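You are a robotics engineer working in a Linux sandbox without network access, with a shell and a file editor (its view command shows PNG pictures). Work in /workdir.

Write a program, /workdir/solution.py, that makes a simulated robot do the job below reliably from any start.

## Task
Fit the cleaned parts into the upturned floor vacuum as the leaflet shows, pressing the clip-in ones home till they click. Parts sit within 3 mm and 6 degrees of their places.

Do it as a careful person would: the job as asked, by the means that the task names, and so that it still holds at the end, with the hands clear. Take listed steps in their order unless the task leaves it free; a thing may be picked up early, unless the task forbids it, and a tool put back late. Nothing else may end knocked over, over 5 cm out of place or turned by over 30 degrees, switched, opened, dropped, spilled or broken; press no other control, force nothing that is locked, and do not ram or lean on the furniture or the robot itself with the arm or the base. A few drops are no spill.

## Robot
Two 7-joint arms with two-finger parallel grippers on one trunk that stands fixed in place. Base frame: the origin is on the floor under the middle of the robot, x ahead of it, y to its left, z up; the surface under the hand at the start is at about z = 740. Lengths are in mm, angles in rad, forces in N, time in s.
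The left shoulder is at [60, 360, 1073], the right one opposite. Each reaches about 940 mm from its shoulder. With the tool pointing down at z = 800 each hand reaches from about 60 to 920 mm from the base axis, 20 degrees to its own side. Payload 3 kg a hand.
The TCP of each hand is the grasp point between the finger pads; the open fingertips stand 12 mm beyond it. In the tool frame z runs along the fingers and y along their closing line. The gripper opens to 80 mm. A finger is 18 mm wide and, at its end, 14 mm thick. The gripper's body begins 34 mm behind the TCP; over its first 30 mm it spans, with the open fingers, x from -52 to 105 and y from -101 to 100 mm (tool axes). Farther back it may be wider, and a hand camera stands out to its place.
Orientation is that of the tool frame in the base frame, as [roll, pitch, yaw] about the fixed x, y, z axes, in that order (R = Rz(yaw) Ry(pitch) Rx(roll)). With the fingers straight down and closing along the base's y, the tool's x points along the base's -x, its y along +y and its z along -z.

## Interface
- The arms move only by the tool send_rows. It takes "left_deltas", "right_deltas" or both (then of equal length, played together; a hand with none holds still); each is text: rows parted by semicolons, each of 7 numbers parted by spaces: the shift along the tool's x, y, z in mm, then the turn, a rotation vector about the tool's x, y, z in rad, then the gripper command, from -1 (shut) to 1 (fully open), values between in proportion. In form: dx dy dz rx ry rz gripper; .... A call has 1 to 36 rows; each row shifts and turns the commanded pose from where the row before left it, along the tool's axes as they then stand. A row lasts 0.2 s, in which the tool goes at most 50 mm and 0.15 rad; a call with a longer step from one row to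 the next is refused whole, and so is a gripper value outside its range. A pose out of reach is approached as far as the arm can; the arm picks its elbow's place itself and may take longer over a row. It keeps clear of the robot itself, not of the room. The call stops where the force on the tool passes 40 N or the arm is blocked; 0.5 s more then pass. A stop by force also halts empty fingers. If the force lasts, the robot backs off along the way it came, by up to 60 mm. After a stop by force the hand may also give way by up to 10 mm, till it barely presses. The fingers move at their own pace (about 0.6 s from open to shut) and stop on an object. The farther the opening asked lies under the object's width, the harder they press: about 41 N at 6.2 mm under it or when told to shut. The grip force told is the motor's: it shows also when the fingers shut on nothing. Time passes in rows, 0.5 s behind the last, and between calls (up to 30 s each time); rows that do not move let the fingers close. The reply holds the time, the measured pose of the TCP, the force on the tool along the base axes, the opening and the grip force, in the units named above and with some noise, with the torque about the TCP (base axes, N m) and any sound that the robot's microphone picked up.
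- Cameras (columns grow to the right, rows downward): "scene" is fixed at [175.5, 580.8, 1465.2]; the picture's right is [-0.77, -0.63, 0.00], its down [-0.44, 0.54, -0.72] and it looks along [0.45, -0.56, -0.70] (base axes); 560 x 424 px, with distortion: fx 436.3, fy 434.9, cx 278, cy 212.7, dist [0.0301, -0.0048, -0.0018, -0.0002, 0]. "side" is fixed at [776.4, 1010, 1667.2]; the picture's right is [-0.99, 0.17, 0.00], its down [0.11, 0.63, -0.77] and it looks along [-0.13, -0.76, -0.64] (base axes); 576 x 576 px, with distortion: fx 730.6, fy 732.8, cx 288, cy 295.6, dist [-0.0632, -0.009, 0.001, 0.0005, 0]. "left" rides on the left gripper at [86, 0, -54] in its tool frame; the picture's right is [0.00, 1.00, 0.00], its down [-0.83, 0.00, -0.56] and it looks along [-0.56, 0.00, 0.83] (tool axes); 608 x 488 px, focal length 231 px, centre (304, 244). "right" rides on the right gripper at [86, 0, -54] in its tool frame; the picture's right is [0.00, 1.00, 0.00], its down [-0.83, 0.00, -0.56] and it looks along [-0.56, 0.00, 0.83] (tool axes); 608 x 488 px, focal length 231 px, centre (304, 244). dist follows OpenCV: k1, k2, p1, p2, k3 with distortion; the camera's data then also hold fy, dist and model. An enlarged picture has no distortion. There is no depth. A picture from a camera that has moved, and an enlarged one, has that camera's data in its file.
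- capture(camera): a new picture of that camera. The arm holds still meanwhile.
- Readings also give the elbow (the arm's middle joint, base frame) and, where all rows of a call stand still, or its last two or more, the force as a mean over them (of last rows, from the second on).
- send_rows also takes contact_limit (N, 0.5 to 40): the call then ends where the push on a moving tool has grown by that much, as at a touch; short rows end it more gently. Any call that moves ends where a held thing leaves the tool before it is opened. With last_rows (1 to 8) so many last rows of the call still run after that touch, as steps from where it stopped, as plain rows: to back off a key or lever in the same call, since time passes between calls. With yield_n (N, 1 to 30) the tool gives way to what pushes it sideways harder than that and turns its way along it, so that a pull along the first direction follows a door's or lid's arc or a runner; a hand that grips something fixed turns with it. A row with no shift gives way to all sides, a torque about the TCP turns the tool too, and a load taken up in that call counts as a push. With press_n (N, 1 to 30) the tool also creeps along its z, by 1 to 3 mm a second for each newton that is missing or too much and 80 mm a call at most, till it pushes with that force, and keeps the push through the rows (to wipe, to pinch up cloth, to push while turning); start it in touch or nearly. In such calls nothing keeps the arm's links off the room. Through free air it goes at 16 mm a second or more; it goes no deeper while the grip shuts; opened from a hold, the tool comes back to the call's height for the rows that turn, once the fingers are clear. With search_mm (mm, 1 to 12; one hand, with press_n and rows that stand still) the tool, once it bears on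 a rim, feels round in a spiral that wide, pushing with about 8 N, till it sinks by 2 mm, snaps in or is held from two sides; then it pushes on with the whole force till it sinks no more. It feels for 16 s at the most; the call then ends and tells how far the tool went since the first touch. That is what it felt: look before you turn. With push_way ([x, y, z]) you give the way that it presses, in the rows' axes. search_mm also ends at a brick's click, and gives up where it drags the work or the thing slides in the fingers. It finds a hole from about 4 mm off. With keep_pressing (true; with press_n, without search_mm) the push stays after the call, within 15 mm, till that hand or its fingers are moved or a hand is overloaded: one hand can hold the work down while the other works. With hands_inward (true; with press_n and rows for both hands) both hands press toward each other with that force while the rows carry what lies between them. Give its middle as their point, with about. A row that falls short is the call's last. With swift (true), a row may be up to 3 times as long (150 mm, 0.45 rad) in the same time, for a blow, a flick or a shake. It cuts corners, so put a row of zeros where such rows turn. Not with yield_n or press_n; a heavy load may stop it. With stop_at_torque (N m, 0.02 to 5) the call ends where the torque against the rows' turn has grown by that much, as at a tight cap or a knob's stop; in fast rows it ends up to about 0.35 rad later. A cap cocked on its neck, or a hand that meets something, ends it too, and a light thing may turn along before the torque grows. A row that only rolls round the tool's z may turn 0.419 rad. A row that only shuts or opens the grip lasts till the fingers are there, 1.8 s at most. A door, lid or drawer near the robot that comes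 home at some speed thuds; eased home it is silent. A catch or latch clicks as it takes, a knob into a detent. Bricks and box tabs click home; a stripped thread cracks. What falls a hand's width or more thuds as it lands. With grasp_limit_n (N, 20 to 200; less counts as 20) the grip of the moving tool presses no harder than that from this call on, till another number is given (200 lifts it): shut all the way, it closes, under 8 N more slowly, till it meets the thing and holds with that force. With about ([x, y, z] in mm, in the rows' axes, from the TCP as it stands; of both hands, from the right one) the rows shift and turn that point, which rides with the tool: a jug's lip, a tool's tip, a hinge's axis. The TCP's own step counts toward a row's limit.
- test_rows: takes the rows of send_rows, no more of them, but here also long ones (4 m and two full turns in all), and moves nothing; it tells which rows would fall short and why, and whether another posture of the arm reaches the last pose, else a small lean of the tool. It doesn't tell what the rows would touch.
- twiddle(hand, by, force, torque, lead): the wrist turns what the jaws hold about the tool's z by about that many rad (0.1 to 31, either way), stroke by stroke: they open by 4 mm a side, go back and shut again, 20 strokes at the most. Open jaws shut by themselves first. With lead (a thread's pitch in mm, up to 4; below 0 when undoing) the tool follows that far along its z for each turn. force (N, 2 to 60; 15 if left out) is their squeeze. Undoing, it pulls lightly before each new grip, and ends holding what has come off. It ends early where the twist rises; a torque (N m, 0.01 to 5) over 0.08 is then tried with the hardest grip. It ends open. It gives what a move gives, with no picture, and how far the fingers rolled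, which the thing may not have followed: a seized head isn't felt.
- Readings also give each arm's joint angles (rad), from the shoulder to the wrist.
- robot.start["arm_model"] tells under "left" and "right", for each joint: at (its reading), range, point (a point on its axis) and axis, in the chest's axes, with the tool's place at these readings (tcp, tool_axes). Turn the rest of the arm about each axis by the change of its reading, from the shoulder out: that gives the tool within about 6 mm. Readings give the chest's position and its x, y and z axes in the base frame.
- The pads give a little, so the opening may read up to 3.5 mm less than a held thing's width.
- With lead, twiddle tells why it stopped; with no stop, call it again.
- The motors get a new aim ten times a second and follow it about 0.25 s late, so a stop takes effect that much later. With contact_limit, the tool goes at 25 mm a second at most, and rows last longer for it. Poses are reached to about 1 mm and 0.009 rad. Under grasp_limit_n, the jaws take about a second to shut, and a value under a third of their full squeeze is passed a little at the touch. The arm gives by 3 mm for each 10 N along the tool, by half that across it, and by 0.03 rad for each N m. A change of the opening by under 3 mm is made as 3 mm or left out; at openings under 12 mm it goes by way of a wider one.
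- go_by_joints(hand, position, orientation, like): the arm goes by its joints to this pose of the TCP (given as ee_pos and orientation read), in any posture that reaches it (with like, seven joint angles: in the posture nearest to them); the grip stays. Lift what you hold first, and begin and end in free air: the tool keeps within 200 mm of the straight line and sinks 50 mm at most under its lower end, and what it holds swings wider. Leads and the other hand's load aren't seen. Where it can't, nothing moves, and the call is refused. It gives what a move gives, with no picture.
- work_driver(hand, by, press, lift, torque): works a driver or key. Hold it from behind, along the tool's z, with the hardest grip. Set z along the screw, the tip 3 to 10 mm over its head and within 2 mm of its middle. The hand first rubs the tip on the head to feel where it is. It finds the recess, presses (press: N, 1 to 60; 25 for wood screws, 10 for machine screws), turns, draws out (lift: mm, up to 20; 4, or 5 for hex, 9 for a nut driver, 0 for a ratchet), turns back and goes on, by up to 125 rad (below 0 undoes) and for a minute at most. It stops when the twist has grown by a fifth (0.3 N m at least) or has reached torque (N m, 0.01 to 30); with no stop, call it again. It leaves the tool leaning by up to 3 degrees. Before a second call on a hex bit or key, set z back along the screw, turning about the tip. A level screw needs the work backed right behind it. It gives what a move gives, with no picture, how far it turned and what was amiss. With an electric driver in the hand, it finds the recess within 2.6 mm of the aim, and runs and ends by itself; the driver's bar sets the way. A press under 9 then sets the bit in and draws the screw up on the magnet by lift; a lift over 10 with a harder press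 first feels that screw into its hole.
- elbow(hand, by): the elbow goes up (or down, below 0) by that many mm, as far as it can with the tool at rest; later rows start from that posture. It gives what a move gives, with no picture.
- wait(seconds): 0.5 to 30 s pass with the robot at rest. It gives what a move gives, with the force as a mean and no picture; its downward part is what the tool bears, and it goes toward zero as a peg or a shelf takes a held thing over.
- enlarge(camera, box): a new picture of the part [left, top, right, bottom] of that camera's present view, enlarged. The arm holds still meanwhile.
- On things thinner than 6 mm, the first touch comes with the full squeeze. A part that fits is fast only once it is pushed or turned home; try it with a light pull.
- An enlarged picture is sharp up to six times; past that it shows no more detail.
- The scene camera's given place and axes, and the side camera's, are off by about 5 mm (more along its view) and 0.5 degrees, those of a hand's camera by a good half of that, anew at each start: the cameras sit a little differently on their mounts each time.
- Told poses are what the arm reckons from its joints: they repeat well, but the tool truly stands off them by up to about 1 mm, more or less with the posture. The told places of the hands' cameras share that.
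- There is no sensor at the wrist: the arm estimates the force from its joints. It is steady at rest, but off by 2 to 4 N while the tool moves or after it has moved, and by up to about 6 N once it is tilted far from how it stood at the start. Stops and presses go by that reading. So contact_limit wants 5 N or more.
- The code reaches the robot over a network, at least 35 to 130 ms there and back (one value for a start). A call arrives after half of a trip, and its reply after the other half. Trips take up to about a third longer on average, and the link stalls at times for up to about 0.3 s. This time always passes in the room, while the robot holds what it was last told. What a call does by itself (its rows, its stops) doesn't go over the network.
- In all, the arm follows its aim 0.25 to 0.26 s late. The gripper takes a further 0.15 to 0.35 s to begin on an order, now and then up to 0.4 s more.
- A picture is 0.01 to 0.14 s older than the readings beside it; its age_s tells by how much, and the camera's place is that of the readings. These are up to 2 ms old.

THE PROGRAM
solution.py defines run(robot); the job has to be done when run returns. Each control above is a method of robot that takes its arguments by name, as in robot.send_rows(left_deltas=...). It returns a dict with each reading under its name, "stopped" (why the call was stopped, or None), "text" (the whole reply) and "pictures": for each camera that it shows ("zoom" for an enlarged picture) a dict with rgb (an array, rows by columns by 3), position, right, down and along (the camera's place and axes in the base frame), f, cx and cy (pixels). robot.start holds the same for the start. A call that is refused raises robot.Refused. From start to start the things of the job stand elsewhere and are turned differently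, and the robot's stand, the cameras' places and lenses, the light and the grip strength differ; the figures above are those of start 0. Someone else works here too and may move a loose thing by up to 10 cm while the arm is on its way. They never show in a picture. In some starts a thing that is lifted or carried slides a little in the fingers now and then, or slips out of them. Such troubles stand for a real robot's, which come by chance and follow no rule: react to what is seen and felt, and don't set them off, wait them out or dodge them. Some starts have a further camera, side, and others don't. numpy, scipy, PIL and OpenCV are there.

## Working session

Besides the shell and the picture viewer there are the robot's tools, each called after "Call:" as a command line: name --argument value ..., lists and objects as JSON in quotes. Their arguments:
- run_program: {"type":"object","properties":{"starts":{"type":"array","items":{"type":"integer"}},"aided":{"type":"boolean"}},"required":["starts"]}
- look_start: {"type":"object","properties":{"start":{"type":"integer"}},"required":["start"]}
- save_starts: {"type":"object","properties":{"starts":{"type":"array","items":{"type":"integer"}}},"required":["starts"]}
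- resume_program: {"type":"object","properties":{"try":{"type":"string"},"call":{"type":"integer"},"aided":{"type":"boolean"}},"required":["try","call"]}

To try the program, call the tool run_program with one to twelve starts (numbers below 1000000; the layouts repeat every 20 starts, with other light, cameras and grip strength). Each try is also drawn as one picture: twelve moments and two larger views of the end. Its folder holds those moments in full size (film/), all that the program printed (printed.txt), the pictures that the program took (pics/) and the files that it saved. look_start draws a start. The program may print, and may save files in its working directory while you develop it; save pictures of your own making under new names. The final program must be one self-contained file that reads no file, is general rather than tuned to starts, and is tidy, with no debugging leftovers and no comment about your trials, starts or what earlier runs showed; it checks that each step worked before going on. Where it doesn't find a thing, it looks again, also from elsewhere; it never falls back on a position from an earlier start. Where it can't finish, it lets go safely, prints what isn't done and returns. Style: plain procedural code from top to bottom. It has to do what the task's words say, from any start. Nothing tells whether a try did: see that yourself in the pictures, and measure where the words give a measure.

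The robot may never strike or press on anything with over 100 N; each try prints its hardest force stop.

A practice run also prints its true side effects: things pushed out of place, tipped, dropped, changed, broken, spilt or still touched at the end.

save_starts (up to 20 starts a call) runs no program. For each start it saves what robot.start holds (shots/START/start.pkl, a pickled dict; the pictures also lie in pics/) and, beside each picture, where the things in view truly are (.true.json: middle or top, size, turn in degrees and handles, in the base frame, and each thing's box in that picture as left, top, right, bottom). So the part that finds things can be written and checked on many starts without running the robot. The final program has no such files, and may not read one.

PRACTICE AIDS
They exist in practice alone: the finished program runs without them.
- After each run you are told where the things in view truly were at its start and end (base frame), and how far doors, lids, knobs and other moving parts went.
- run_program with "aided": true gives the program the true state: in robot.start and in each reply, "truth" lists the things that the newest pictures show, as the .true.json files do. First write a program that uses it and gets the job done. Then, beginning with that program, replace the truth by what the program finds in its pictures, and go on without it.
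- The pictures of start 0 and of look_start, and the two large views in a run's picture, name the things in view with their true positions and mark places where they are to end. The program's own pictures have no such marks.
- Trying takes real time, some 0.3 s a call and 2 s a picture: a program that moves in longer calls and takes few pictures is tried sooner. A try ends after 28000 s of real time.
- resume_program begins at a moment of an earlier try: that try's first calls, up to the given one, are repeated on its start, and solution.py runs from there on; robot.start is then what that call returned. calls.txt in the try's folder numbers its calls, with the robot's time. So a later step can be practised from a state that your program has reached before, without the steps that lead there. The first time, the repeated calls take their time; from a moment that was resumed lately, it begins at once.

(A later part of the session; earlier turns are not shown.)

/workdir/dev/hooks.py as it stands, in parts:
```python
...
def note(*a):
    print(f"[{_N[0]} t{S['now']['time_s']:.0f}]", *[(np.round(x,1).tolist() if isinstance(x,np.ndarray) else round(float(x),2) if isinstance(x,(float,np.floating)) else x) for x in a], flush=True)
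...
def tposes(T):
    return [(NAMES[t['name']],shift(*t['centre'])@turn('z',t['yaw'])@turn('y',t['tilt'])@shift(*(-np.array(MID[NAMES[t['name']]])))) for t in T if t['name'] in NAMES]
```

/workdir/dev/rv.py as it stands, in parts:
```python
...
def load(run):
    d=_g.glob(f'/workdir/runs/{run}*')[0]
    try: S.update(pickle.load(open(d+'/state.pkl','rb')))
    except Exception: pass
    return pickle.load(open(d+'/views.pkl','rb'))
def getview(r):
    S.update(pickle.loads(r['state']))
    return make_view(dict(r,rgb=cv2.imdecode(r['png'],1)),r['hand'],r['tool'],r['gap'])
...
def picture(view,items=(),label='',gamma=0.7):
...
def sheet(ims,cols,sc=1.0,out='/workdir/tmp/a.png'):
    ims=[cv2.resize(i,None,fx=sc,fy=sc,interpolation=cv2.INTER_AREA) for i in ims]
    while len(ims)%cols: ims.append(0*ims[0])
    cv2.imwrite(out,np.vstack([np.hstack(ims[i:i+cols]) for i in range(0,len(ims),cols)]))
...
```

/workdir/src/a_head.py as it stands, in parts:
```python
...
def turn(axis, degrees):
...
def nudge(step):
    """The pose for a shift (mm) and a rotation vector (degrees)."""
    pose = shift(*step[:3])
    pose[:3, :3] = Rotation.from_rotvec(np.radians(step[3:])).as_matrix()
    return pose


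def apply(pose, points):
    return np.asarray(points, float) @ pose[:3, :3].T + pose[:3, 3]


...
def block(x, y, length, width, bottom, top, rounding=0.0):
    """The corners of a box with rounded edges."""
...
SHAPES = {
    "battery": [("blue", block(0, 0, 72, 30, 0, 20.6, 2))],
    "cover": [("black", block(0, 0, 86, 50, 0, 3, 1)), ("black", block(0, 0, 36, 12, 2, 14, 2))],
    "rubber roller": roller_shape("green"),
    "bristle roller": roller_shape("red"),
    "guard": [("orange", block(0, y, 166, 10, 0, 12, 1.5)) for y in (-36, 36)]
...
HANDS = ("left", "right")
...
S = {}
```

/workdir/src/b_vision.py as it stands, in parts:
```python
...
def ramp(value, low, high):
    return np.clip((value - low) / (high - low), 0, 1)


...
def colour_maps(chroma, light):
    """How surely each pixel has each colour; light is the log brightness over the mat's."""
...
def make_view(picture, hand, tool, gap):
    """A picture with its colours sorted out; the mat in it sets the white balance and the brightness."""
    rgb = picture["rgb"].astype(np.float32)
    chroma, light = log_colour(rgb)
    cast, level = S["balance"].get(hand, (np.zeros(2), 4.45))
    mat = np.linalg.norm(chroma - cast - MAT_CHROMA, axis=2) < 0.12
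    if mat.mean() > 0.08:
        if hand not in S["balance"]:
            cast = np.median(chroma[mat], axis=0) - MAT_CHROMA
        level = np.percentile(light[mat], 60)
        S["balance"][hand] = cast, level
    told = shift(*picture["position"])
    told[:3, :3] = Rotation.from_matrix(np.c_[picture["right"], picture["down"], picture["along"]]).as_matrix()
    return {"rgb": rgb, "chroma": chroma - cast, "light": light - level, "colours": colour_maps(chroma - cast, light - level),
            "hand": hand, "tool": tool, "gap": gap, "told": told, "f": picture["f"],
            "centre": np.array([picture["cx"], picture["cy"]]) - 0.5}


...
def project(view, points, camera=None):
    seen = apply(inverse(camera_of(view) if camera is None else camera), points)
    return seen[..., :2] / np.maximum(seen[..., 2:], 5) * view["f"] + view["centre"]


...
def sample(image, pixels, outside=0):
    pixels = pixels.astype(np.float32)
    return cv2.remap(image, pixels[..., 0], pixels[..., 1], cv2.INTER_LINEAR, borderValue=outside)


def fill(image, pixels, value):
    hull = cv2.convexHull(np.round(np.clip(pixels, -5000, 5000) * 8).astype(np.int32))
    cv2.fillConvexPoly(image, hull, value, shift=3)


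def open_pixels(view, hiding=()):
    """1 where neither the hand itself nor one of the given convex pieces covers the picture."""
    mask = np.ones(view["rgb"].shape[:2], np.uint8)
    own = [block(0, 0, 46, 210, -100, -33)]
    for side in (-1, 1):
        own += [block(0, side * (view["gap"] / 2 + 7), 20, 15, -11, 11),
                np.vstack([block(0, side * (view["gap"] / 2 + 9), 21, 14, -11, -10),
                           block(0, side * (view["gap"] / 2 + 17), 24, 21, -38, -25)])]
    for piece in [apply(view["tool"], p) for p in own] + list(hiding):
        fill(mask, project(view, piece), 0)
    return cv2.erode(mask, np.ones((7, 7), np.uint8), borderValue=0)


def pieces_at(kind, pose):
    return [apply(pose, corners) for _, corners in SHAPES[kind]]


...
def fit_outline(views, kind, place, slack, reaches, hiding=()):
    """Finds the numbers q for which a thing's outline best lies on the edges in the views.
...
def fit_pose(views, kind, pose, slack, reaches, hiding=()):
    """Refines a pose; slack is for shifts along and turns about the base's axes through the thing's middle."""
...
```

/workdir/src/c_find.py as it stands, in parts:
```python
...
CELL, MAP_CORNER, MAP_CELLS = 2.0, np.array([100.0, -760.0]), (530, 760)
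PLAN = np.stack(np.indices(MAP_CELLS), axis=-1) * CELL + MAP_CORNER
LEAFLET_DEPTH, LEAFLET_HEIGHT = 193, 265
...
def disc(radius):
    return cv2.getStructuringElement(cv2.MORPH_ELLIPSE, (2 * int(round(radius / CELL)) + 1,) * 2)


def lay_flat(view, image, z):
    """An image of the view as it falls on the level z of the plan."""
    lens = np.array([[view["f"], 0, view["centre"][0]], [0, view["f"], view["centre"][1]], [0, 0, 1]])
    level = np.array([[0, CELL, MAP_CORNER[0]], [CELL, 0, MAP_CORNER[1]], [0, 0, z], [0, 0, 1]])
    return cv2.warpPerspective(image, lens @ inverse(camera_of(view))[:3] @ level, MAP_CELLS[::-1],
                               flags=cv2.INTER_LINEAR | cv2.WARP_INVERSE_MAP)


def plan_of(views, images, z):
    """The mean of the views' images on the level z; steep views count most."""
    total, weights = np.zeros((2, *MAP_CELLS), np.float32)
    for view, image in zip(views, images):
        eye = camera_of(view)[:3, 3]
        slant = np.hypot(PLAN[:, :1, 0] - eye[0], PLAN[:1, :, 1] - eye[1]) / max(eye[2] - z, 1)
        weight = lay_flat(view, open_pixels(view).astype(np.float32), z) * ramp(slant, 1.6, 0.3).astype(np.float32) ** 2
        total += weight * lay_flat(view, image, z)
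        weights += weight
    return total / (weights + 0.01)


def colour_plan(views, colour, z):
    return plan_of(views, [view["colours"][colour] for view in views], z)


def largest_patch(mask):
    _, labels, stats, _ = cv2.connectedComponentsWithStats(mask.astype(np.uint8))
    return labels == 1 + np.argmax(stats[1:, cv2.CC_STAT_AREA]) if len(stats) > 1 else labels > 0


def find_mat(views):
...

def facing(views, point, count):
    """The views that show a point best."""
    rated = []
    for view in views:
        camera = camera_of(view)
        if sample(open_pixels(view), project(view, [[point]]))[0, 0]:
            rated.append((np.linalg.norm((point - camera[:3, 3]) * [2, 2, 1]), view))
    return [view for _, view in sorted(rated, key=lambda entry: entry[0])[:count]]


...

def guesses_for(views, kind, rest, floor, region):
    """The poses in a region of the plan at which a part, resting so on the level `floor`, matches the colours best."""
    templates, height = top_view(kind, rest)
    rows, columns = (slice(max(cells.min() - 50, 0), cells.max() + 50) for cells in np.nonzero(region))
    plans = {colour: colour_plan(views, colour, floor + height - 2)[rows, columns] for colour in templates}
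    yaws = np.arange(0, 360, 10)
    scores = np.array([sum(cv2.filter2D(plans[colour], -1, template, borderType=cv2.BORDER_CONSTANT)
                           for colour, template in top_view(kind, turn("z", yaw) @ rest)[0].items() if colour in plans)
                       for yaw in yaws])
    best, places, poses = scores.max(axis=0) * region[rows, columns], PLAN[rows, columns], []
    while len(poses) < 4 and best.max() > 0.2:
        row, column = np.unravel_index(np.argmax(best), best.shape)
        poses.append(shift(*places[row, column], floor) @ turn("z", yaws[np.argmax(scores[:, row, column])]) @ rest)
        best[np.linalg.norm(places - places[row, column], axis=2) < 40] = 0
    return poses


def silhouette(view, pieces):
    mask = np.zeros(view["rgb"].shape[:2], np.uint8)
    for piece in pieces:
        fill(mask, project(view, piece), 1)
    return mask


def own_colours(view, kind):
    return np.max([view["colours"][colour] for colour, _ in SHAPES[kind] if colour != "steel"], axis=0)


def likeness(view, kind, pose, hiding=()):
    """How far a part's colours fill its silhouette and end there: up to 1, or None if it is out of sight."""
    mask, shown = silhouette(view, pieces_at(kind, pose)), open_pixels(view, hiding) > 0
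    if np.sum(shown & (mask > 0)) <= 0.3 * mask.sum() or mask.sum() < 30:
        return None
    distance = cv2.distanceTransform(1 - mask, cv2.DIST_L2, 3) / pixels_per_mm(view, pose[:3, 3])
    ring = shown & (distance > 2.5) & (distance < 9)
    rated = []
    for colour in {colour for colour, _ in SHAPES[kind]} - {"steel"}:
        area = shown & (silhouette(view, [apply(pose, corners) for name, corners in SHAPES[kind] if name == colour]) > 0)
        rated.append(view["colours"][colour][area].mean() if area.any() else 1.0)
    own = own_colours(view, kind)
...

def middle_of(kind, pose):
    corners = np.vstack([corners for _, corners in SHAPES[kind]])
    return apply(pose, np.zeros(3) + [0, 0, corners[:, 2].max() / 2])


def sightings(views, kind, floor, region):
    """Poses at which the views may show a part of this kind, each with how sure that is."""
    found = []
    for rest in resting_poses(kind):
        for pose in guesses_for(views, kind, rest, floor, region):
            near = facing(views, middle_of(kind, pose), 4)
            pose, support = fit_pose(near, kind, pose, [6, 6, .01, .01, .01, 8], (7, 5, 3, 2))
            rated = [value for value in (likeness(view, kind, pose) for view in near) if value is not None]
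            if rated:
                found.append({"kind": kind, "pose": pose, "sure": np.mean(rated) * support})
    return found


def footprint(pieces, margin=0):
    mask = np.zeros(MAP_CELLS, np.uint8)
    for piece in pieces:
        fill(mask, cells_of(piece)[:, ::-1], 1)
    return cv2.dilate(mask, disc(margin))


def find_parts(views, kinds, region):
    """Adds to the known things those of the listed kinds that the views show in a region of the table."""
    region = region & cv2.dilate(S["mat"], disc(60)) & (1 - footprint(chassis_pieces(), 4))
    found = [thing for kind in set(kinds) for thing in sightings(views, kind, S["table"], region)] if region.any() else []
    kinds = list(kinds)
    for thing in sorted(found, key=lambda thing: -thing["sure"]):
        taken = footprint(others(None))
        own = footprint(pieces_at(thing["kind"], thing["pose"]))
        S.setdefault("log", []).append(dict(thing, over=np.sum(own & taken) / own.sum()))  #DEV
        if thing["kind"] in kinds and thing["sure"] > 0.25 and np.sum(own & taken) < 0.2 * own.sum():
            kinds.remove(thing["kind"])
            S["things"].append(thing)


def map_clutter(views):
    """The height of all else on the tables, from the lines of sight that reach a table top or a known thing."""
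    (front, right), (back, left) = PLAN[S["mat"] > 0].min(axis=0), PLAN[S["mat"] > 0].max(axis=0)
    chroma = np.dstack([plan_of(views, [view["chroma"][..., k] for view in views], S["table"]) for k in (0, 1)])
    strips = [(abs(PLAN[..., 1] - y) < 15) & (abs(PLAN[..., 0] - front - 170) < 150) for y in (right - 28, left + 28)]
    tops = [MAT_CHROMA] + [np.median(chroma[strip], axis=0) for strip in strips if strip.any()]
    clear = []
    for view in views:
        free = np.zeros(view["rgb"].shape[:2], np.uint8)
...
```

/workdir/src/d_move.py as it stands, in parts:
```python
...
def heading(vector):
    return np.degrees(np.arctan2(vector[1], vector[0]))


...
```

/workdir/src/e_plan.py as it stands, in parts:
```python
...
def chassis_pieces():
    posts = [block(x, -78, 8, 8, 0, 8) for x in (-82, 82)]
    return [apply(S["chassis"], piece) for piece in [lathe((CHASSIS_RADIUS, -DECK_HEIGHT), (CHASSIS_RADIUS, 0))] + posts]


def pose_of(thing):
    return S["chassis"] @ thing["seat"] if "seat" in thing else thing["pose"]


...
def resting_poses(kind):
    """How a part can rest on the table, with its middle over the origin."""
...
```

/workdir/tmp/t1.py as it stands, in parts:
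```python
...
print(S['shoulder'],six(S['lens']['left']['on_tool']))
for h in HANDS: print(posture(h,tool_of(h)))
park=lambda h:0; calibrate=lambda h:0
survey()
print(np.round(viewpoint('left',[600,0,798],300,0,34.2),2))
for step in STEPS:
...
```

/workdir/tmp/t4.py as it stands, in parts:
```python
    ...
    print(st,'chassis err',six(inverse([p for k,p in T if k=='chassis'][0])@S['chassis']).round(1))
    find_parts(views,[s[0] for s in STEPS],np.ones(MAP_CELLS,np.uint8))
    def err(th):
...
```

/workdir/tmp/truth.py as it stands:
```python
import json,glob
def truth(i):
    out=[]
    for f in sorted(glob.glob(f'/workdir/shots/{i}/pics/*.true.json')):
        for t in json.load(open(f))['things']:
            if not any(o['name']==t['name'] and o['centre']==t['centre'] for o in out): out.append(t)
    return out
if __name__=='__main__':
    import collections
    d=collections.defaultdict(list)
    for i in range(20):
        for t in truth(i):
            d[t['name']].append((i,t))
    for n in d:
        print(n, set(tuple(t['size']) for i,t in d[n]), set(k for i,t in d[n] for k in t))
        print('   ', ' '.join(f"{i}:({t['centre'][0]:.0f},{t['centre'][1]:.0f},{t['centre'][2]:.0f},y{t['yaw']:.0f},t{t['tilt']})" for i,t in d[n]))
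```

View /workdir/tmp/a.png

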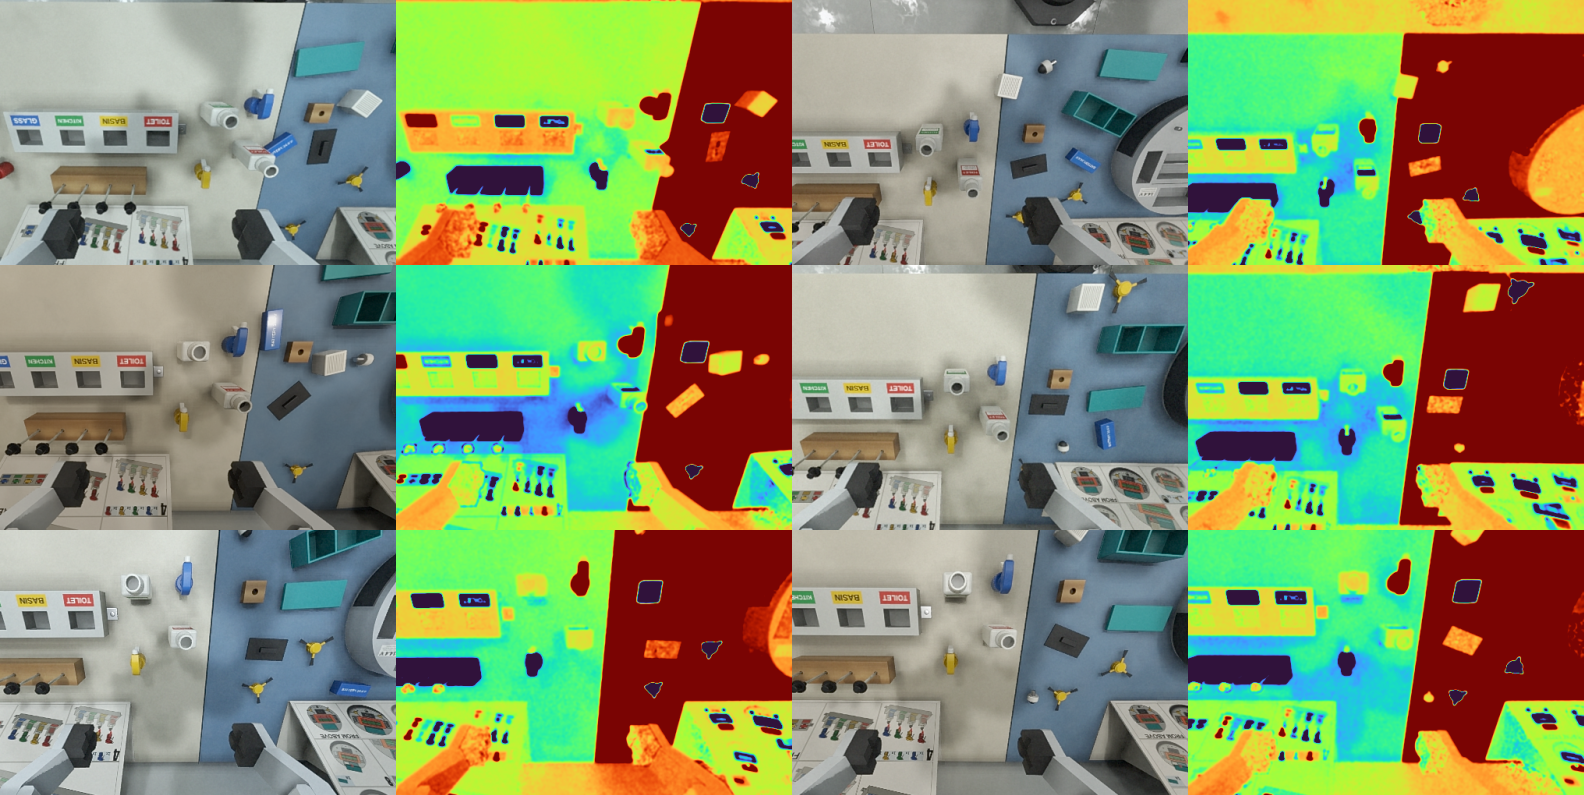

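```bash
cd /workdir && python3 - <<'EOF'
p='src/c_find.py'; s=open(p).read()
a=s.index('def map_clutter')
s=s[:a]+'''def table_pixels(view, tops):
    """1 where the line of sight reaches the mat, a known thing, or a smooth stretch of a neighbouring table top."""
    chroma = cv2.blur(view["chroma"], (3, 3))
    smooth = np.hypot(*np.gradient(cv2.GaussianBlur(view["light"], (0, 0), 0.8))) < 0.016
    free = cv2.morphologyEx((view["colours"]["mat"] > 0.5).astype(np.uint8), cv2.MORPH_OPEN, np.ones((3, 3)))
    for colour, corners in tops:
        top = smooth & (np.linalg.norm(chroma - colour, axis=2) < 0.05 + 0.25 * np.linalg.norm(colour))
        free |= cv2.morphologyEx(top & silhouette(view, [corners]), cv2.MORPH_OPEN, disc(14))
    for thing in S["things"]:
        shown = silhouette(view, pieces_at(thing["kind"], pose_of(thing)))
        free |= cv2.dilate(shown if "seat" in thing else shown & (own_colours(view, thing["kind"]) > 0.2), np.ones((5, 5)))
    return (free | silhouette(view, chassis_pieces())) & view["open"]


def add_leaflet(heights):
    """The widest hidden patch of the mat is the leaflet, which leans back from its foot."""
    patch = PLAN[largest_patch(cv2.morphologyEx((heights > 0) & cv2.erode(S["mat"], disc(12)), cv2.MORPH_OPEN, disc(24)))]
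    if len(patch) < 2000:
        return
    edge = np.array([(patch[patch[:, 1] == y, 0].min(), y) for y in np.unique(patch[:, 1])])
    ways = [turn("z", yaw)[:2, :2] for yaw in np.arange(-30, 30.1, 0.5)]
    way = min(ways, key=lambda way: np.subtract(*np.percentile(edge @ way[:, 0], [55, 10])))
    depth, across = (edge @ way).T
    foot = np.percentile(depth, 25)
    low, high = np.percentile(across[depth < foot + 20], [0, 100])
    depth, across = np.moveaxis(PLAN @ way, -1, 0)
    behind = (depth > foot - 10) & (across > low - 10) & (across < high + 10)
    heights[behind] = LEAFLET_HEIGHT * ramp(depth[behind], foot - 4, foot - 4 + LEAFLET_DEPTH)
    note("leaflet", foot, low, high, heading(way[:, 0]))  #DEV


def map_clutter(views):
    """The height of all else on the tables: each column of the plan is solid up to the first free line of sight."""
    (front, right), (back, left) = PLAN[S["mat"] > 0].min(axis=0), PLAN[S["mat"] > 0].max(axis=0)
    chroma = np.dstack([plan_of(views, [view["chroma"][..., k] for view in views], S["table"]) for k in (0, 1)])
    tops = []
    for edge, side in ((right, -1), (left, 1)):
        inward, beyond = PLAN[..., 0] - front, side * (PLAN[..., 1] - edge)
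        border = (np.minimum(inward, beyond) > 8) & (np.minimum(inward, beyond) < 22) & (np.maximum(inward, beyond) < 300)
        corners = block((front + back) / 2, edge + side * 200, back - front, 410, S["table"], S["table"])
        tops += [(np.median(chroma[border], axis=0), corners)] if border.any() else []
    clear = [255 * table_pixels(view, tops) for view in views]
    heights, solid = np.zeros(MAP_CELLS, np.float32), np.ones(MAP_CELLS, bool)
    for level in range(0, 280, 8):
        for view, free in zip(views, clear):
            solid &= lay_flat(view, free, S["table"] + level) < 200
        heights[solid] = level + 8
    heights = cv2.morphologyEx(heights, cv2.MORPH_OPEN, disc(6))
    heights[PLAN[..., 0] < front + 16] = 0
    add_leaflet(heights)
    heights[PLAN[..., 0] > back] = 700
    return heights
'''
s=s.replace('''def plan_of(views, images, z):''','''def plan_of(views, images, z, hiding=()):''').replace("lay_flat(view, open_pixels(view).astype","lay_flat(view, open_pixels(view, hiding).astype")
s=s.replace('''def colour_plan(views, colour, z):
    return plan_of(views, [view["colours"][colour] for view in views], z)''','''def colour_plan(views, colour, z, hiding=()):
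    return plan_of(views, [view["colours"][colour] for view in views], z, hiding)''')
s=s.replace('''def facing(views, point, count):''','''def facing(views, point, count, hiding=()):''').replace("sample(open_pixels(view), project(view, [[point]]))","sample(open_pixels(view, hiding), project(view, [[point]]))")
s=s.replace("def guesses_for(views, kind, rest, floor, region):","def guesses_for(views, kind, rest, floor, region, hiding):").replace("floor + height - 2)[rows","floor + height - 2, hiding)[rows")
a=s.index('def silhouette'); b=s.index('def own_colours'); s=s[:a]+s[b:]
a=s.index('def middle_of'); b=s.index('def footprint')
s=s[:a]+'''def middle_of(kind, pose):
    return apply(pose, [0, 0, max(corners[:, 2].max() for _, corners in SHAPES[kind]) / 2])


def right_way_round(view, kind, pose):
    """Tells the cup's ends apart by its divider, and the filter's sides by its pleats."""
    def light(xs, ys, z):
        grid = np.dstack([*np.meshgrid(xs, ys), np.full((len(ys), len(xs)), z)])
        return sample(view["light"], project(view, apply(pose, grid)))

    def ridge(x):
        profile = np.median(light(x + np.arange(-7, 7.1, 0.5), np.arange(-18, 19, 2), 44), axis=0)
        return np.max(profile[8:-8] - np.maximum(profile[:-16], profile[16:]))

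    if kind == "cup" and ridge(-13.6) > ridge(13.6):
        return pose @ turn("z", 180)
    if kind == "filter":
        top = light(np.arange(-12, 12, 0.5), np.arange(-12, 12, 0.5), 35)
        if np.abs(np.diff(top.mean(axis=1))).mean() > np.abs(np.diff(top.mean(axis=0))).mean():
            return pose @ turn("z", 90)
    return pose


def refined(views, kind, pose, hiding=()):
    """A resting part's pose, made exact on the views, and how sure it is that the part is there."""
    pose, _ = fit_pose(views, kind, pose, [6, 6, .01, .01, .01, 8], (7, 5, 3), hiding)
    pose, support = fit_pose(views, kind, right_way_round(views[0], kind, pose), [3, 3, .1, .01, .01, 3], (3, 2, 1.2), hiding)
    rated = [value for value in (likeness(view, kind, pose, hiding) for view in views) if value is not None]
    return pose, np.mean(rated or [0]) * support


def sightings(views, kind, floor, region, hiding):
    """Poses at which the views may show a part of this kind."""
    found = []
    for rest in resting_poses(kind):
        for pose in guesses_for(views, kind, rest, floor, region, hiding):
            near = facing(views, middle_of(kind, pose), 4, hiding)
            if near:
                pose, sure = refined(near, kind, pose, hiding)
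                found.append({"kind": kind, "pose": pose, "sure": sure})
    return found


'''+s[b:]
s=s.replace('''def find_parts(views, kinds, region):
    """Adds to the known things those of the listed kinds that the views show in a region of the table."""
    region = region & cv2.dilate(S["mat"], disc(60)) & (1 - footprint(chassis_pieces(), 4))
    found = [thing for kind in set(kinds) for thing in sightings(views, kind, S["table"], region)] if region.any() else []
''','''def find_parts(views, kinds):
    """Adds to the known things those of the listed kinds that the views show on the table."""
    region = cv2.dilate(S["mat"], disc(60)) & (1 - footprint(chassis_pieces(), 4))
    found = [thing for kind in sorted(set(kinds)) for thing in sightings(views, kind, S["table"], region, chassis_pieces())]
''').replace('thing["sure"] > 0.25','thing["sure"] > 0.15')
open(p,'w').write(s)

p='src/b_vision.py'; s=open(p).read()
a=s.index('def open_pixels'); b=s.index('def pieces_at')
s=s[:a]+'''def silhouette(view, pieces):
    mask = np.zeros(view["rgb"].shape[:2], np.uint8)
    for piece in pieces:
        fill(mask, project(view, piece), 1)
    return mask


def hand_pieces(tool, gap):
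    pieces = [block(0, 0, 46, 210, -100, -33)]
    for side in (-1, 1):
        pieces += [block(0, side * (gap / 2 + 7), 20, 15, -11, 12),
                   np.vstack([block(0, side * (gap / 2 + 9), 21, 14, -11, -10),
                              block(0, side * (gap / 2 + 17), 24, 21, -38, -25)])]
    return [apply(tool, piece) for piece in pieces]


def open_pixels(view, hiding=()):
    """1 where neither the hand itself nor one of the given convex pieces covers the picture."""
    return view["open"] & cv2.erode(1 - silhouette(view, hiding), np.ones((5, 5))) if len(hiding) else view["open"]


'''+s[b:]
s=s.replace('''    return {"rgb": rgb, "chroma": chroma - cast, "light": light - level, "colours": colour_maps(chroma - cast, light - level),
            "hand": hand, "tool": tool, "gap": gap, "told": told, "f": picture["f"],
            "centre": np.array([picture["cx"], picture["cy"]]) - 0.5}''','''    view = {"rgb": rgb, "chroma": chroma - cast, "light": light - level, "colours": colour_maps(chroma - cast, light - level),
            "hand": hand, "tool": tool, "told": told, "f": picture["f"], "centre": np.array([picture["cx"], picture["cy"]]) - 0.5}
    view["open"] = cv2.erode(1 - silhouette(view, hand_pieces(tool, gap)), np.ones((7, 7)), borderValue=0)
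    return view''')
open(p,'w').write(s)
EOF
sed -i 's/,np.ones(MAP_CELLS,np.uint8))/)/' tmp/t4.py
python3 - <<'EOF'
p='/workdir/tmp/t4.py'; s=open(p).read()
s=s.replace("    find_parts(views","""    for h in HANDS:
        vs=[v for v in views if v['hand']==h]; ch=[p for k,p in T if k=='chassis'][0]
        q,_=fit_outline(vs,'chassis',lambda q,v:(ch,v['told']@nudge(q)),[3,3,3,.4,.4,.4],(7,5,3,2)); S['mount'][h]=nudge(q); S['chassis']=ch
    find_parts(views""")
open(p,'w').write(s)
EOF
python3 tmp/t4.py 38 20 22 36
```

```text
[0 t0] chassis found 0.93 [(np.float32(-0.225), 0.76), (np.float32(-0.095), 0.31)]
38 chassis err [ 2.  -2.5 -2.4 -0.  -0.  -0.1]
   12 whee:0.80(1,0) cup:0.73(1,0) cove:0.67(1,0) bris:0.65(0,180) rubb:0.63(0,180) lid:0.58(1,0) whee:0.53(1,0) batt:0.50(2,0) filt:0.49(1,179) cast:0.46(1,2) guar:0.44(0,180) brus:0.25(1,120)
   false: whee:0.25/1.0 cove:0.22/0.8 cup:0.21/1.0 lid:0.19/1.0 cup:0.18/0.6 cup:0.17/0.7 lid:0.15/0.7 lid:0.15/0.7 guar:0.14/0.5 brus:0.13/0.0 whee:0.12/1.0
[0 t0] leaflet 800.0 -62.0 350.0 0.0
   secs 17.6 1.6
[0 t0] chassis found 0.92 [(np.float32(-0.216), 0.68), (np.float32(-0.088), 0.3)]
20 chassis err [-0.1 -2.4  2.3 -0.   0.  -0.5]
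   13 cup:0.82(1,0) cove:0.81(0,180) lid:0.77(1,180) batt:0.76(0,180) whee:0.73(0,1) whee:0.69(1,0) rubb:0.65(1,180) bris:0.62(1,180) cast:0.56(0,2) guar:0.54(0,180) brus:0.30(0,121) brus:0.25(1,120) filt:0.24(1,0)
   false: whee:0.33/1.0 cup:0.23/0.7 cup:0.22/0.7 whee:0.22/1.0 cove:0.22/0.8 lid:0.21/1.0 lid:0.19/0.7 cove:0.19/0.8 lid:0.17/0.7 guar:0.15/0.5 cove:0.13/0.0 bris:0.12/0.7
[0 t0] leaflet 844.8 -239.11 182.96 1.0
   secs 20.2 1.5
[0 t0] chassis found 0.91 [(np.float32(-0.228), 0.68), (np.float32(-0.1), 0.31)]
22 chassis err [ 0.7 -1.7 -0.3 -0.   0.  -0.1]
   13 lid:0.88(1,0) cove:0.86(0,180) cup:0.83(1,0) whee:0.83(0,42) rubb:0.73(1,180) bris:0.73(0,180) filt:0.67(1,0) whee:0.64(1,180) cast:0.64(1,0) brus:0.63(1,0) guar:0.50(1,180) brus:0.40(1,120) batt:0.28(1,180)
   false: lid:0.23/0.6 cup:0.23/1.0 cup:0.23/0.7 lid:0.23/1.0 cup:0.22/0.7 lid:0.20/0.7 cove:0.15/0.6 whee:0.14/0.6 filt:0.14/0.0 guar:0.14/0.5 bris:0.13/0.7 whee:0.13/1.0 bris:0.13/0.7
[0 t0] leaflet 741.42 -102.28 308.95 5.0
   secs 19.3 1.5
[0 t0] chassis found 0.9 [(np.float32(-0.196), 0.79), (np.float32(-0.103), 0.45)]
36 chassis err [ 2.6 -1.4  4.9  0.   0.   0.2]
   13 cup:0.89(1,1) whee:0.84(0,180) cove:0.84(1,0) whee:0.83(1,0) filt:0.83(1,1) batt:0.81(1,180) lid:0.81(1,179) rubb:0.76(1,180) bris:0.73(1,1) cast:0.63(0,5) brus:0.50(1,0) guar:0.49(0,180) brus:0.36(1,120)
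   false: cove:0.32/0.8 whee:0.27/1.0 cup:0.25/0.7 lid:0.22/1.0 cove:0.22/0.5 lid:0.21/0.6 cup:0.21/0.7 whee:0.21/0.7 lid:0.16/0.7 cup:0.16/1.0 bris:0.14/0.7 bris:0.14/0.7 cove:0.13/0.0
[0 t0] leaflet 771.19 -261.13 158.91 -0.5
   secs 18.5 1.8
```

View /workdir/tmp/a.png

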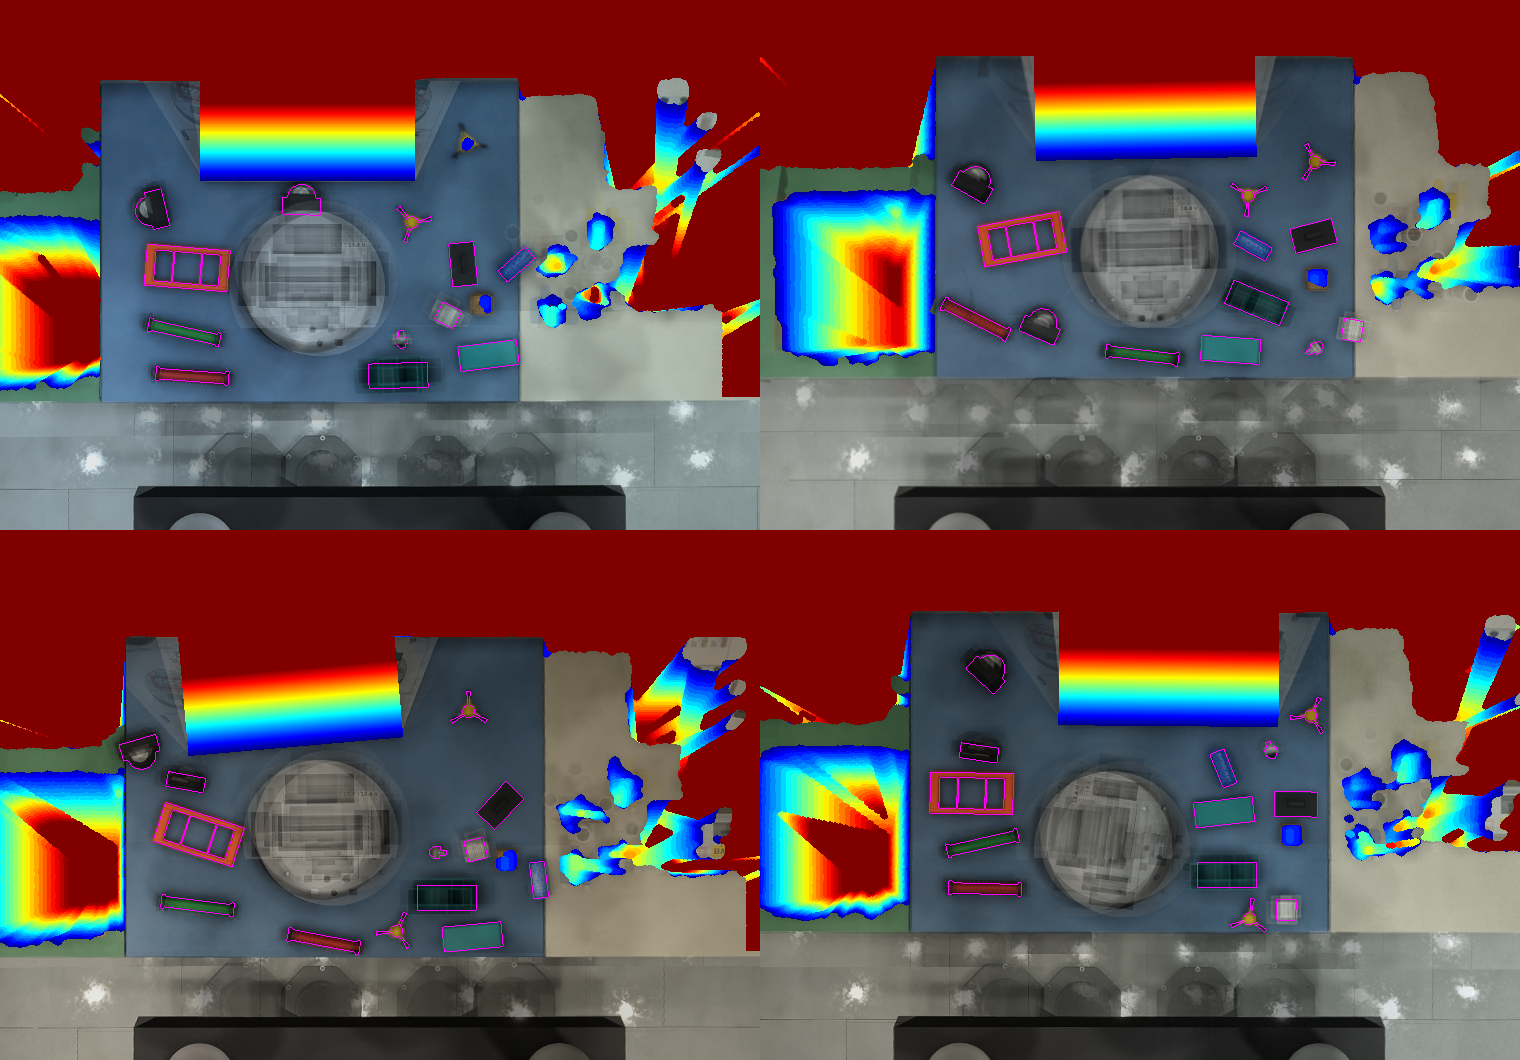

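```bash
cd /workdir && python3 - <<'EOF'
p='src/c_find.py'; s=open(p).read()
a=s.index('def table_pixels'); b=s.index('def add_leaflet')
s=s[:a]+'''def table_pixels(view, tops):
    """1 where the line of sight reaches the mat, a known thing, or a wide smooth stretch of a neighbouring table."""
    chroma = cv2.blur(view["chroma"], (3, 3))
    smooth = np.hypot(*np.gradient(cv2.GaussianBlur(view["light"], (0, 0), 0.6))) < 0.016
    free = cv2.morphologyEx((view["colours"]["mat"] > 0.5).astype(np.uint8), cv2.MORPH_OPEN, np.ones((3, 3)))
    for colour, corners in tops:
        off = np.linalg.norm(chroma - colour, axis=2) / (0.05 + 0.25 * np.linalg.norm(colour))
        top = (smooth | (np.linalg.norm(colour) > 0.2)) & (off < 1) & silhouette(view, [corners])
        _, labels, stats, _ = cv2.connectedComponentsWithStats(cv2.morphologyEx(top, cv2.MORPH_OPEN, disc(8)))
        free |= (labels > 0) & (stats[labels, cv2.CC_STAT_AREA] > 2500)
    for thing in S["things"]:
        shown = silhouette(view, pieces_at(thing["kind"], pose_of(thing)))
        free |= cv2.dilate(shown if "seat" in thing else shown & (own_colours(view, thing["kind"]) > 0.2), np.ones((5, 5)))
    return (free | silhouette(view, chassis_pieces())) & view["open"]


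'''+s[b:]
s=s.replace("    heights, solid = np.zeros(MAP_CELLS, np.float32)","    S['clear'] = clear  #DEV\n    heights, solid = np.zeros(MAP_CELLS, np.float32)")
open(p,'w').write(s)
EOF
cat > tmp/t6.py <<'EOF'
exec(open('/workdir/dev/rv.py').read())
ims=[]
def prep(st):
    R=load(f'011_start{st}'); views=[getview(r) for r in R]
    T=tposes(truth(int(st)%20)); ch=[p for k,p in T if k=='chassis'][0]
    S.update(table=740.,things=[dict(kind=k,pose=p) for k,p in T if k!='chassis'],chassis=ch); 
    for h in HANDS:
        vs=[v for v in views if v['hand']==h]
        q,_=fit_outline(vs,'chassis',lambda q,v:(ch,v['told']@nudge(q)),[3,3,3,.4,.4,.4],(7,5,3,2)); S['mount'][h]=nudge(q)
    S['mat']=find_mat(views); S['clutter']=map_clutter(views)
    return views
if __name__=='__main__':
  for st in sys.argv[1:]:
    views=prep(st)
    for i in (6,8,9,10,11,7):
        im=picture(views[i],label=i); m=S['clear'][i]>0; im[m]=im[m]*0.6+np.array([0,90,0]); ims.append(im[:430])
  sheet(ims,3,0.85)
EOF
python3 tmp/t6.py 20 36
```

```text
[0 t0] leaflet 844.8 -239.11 182.96 1.0
[0 t0] leaflet 771.19 -261.13 158.91 -0.5
```

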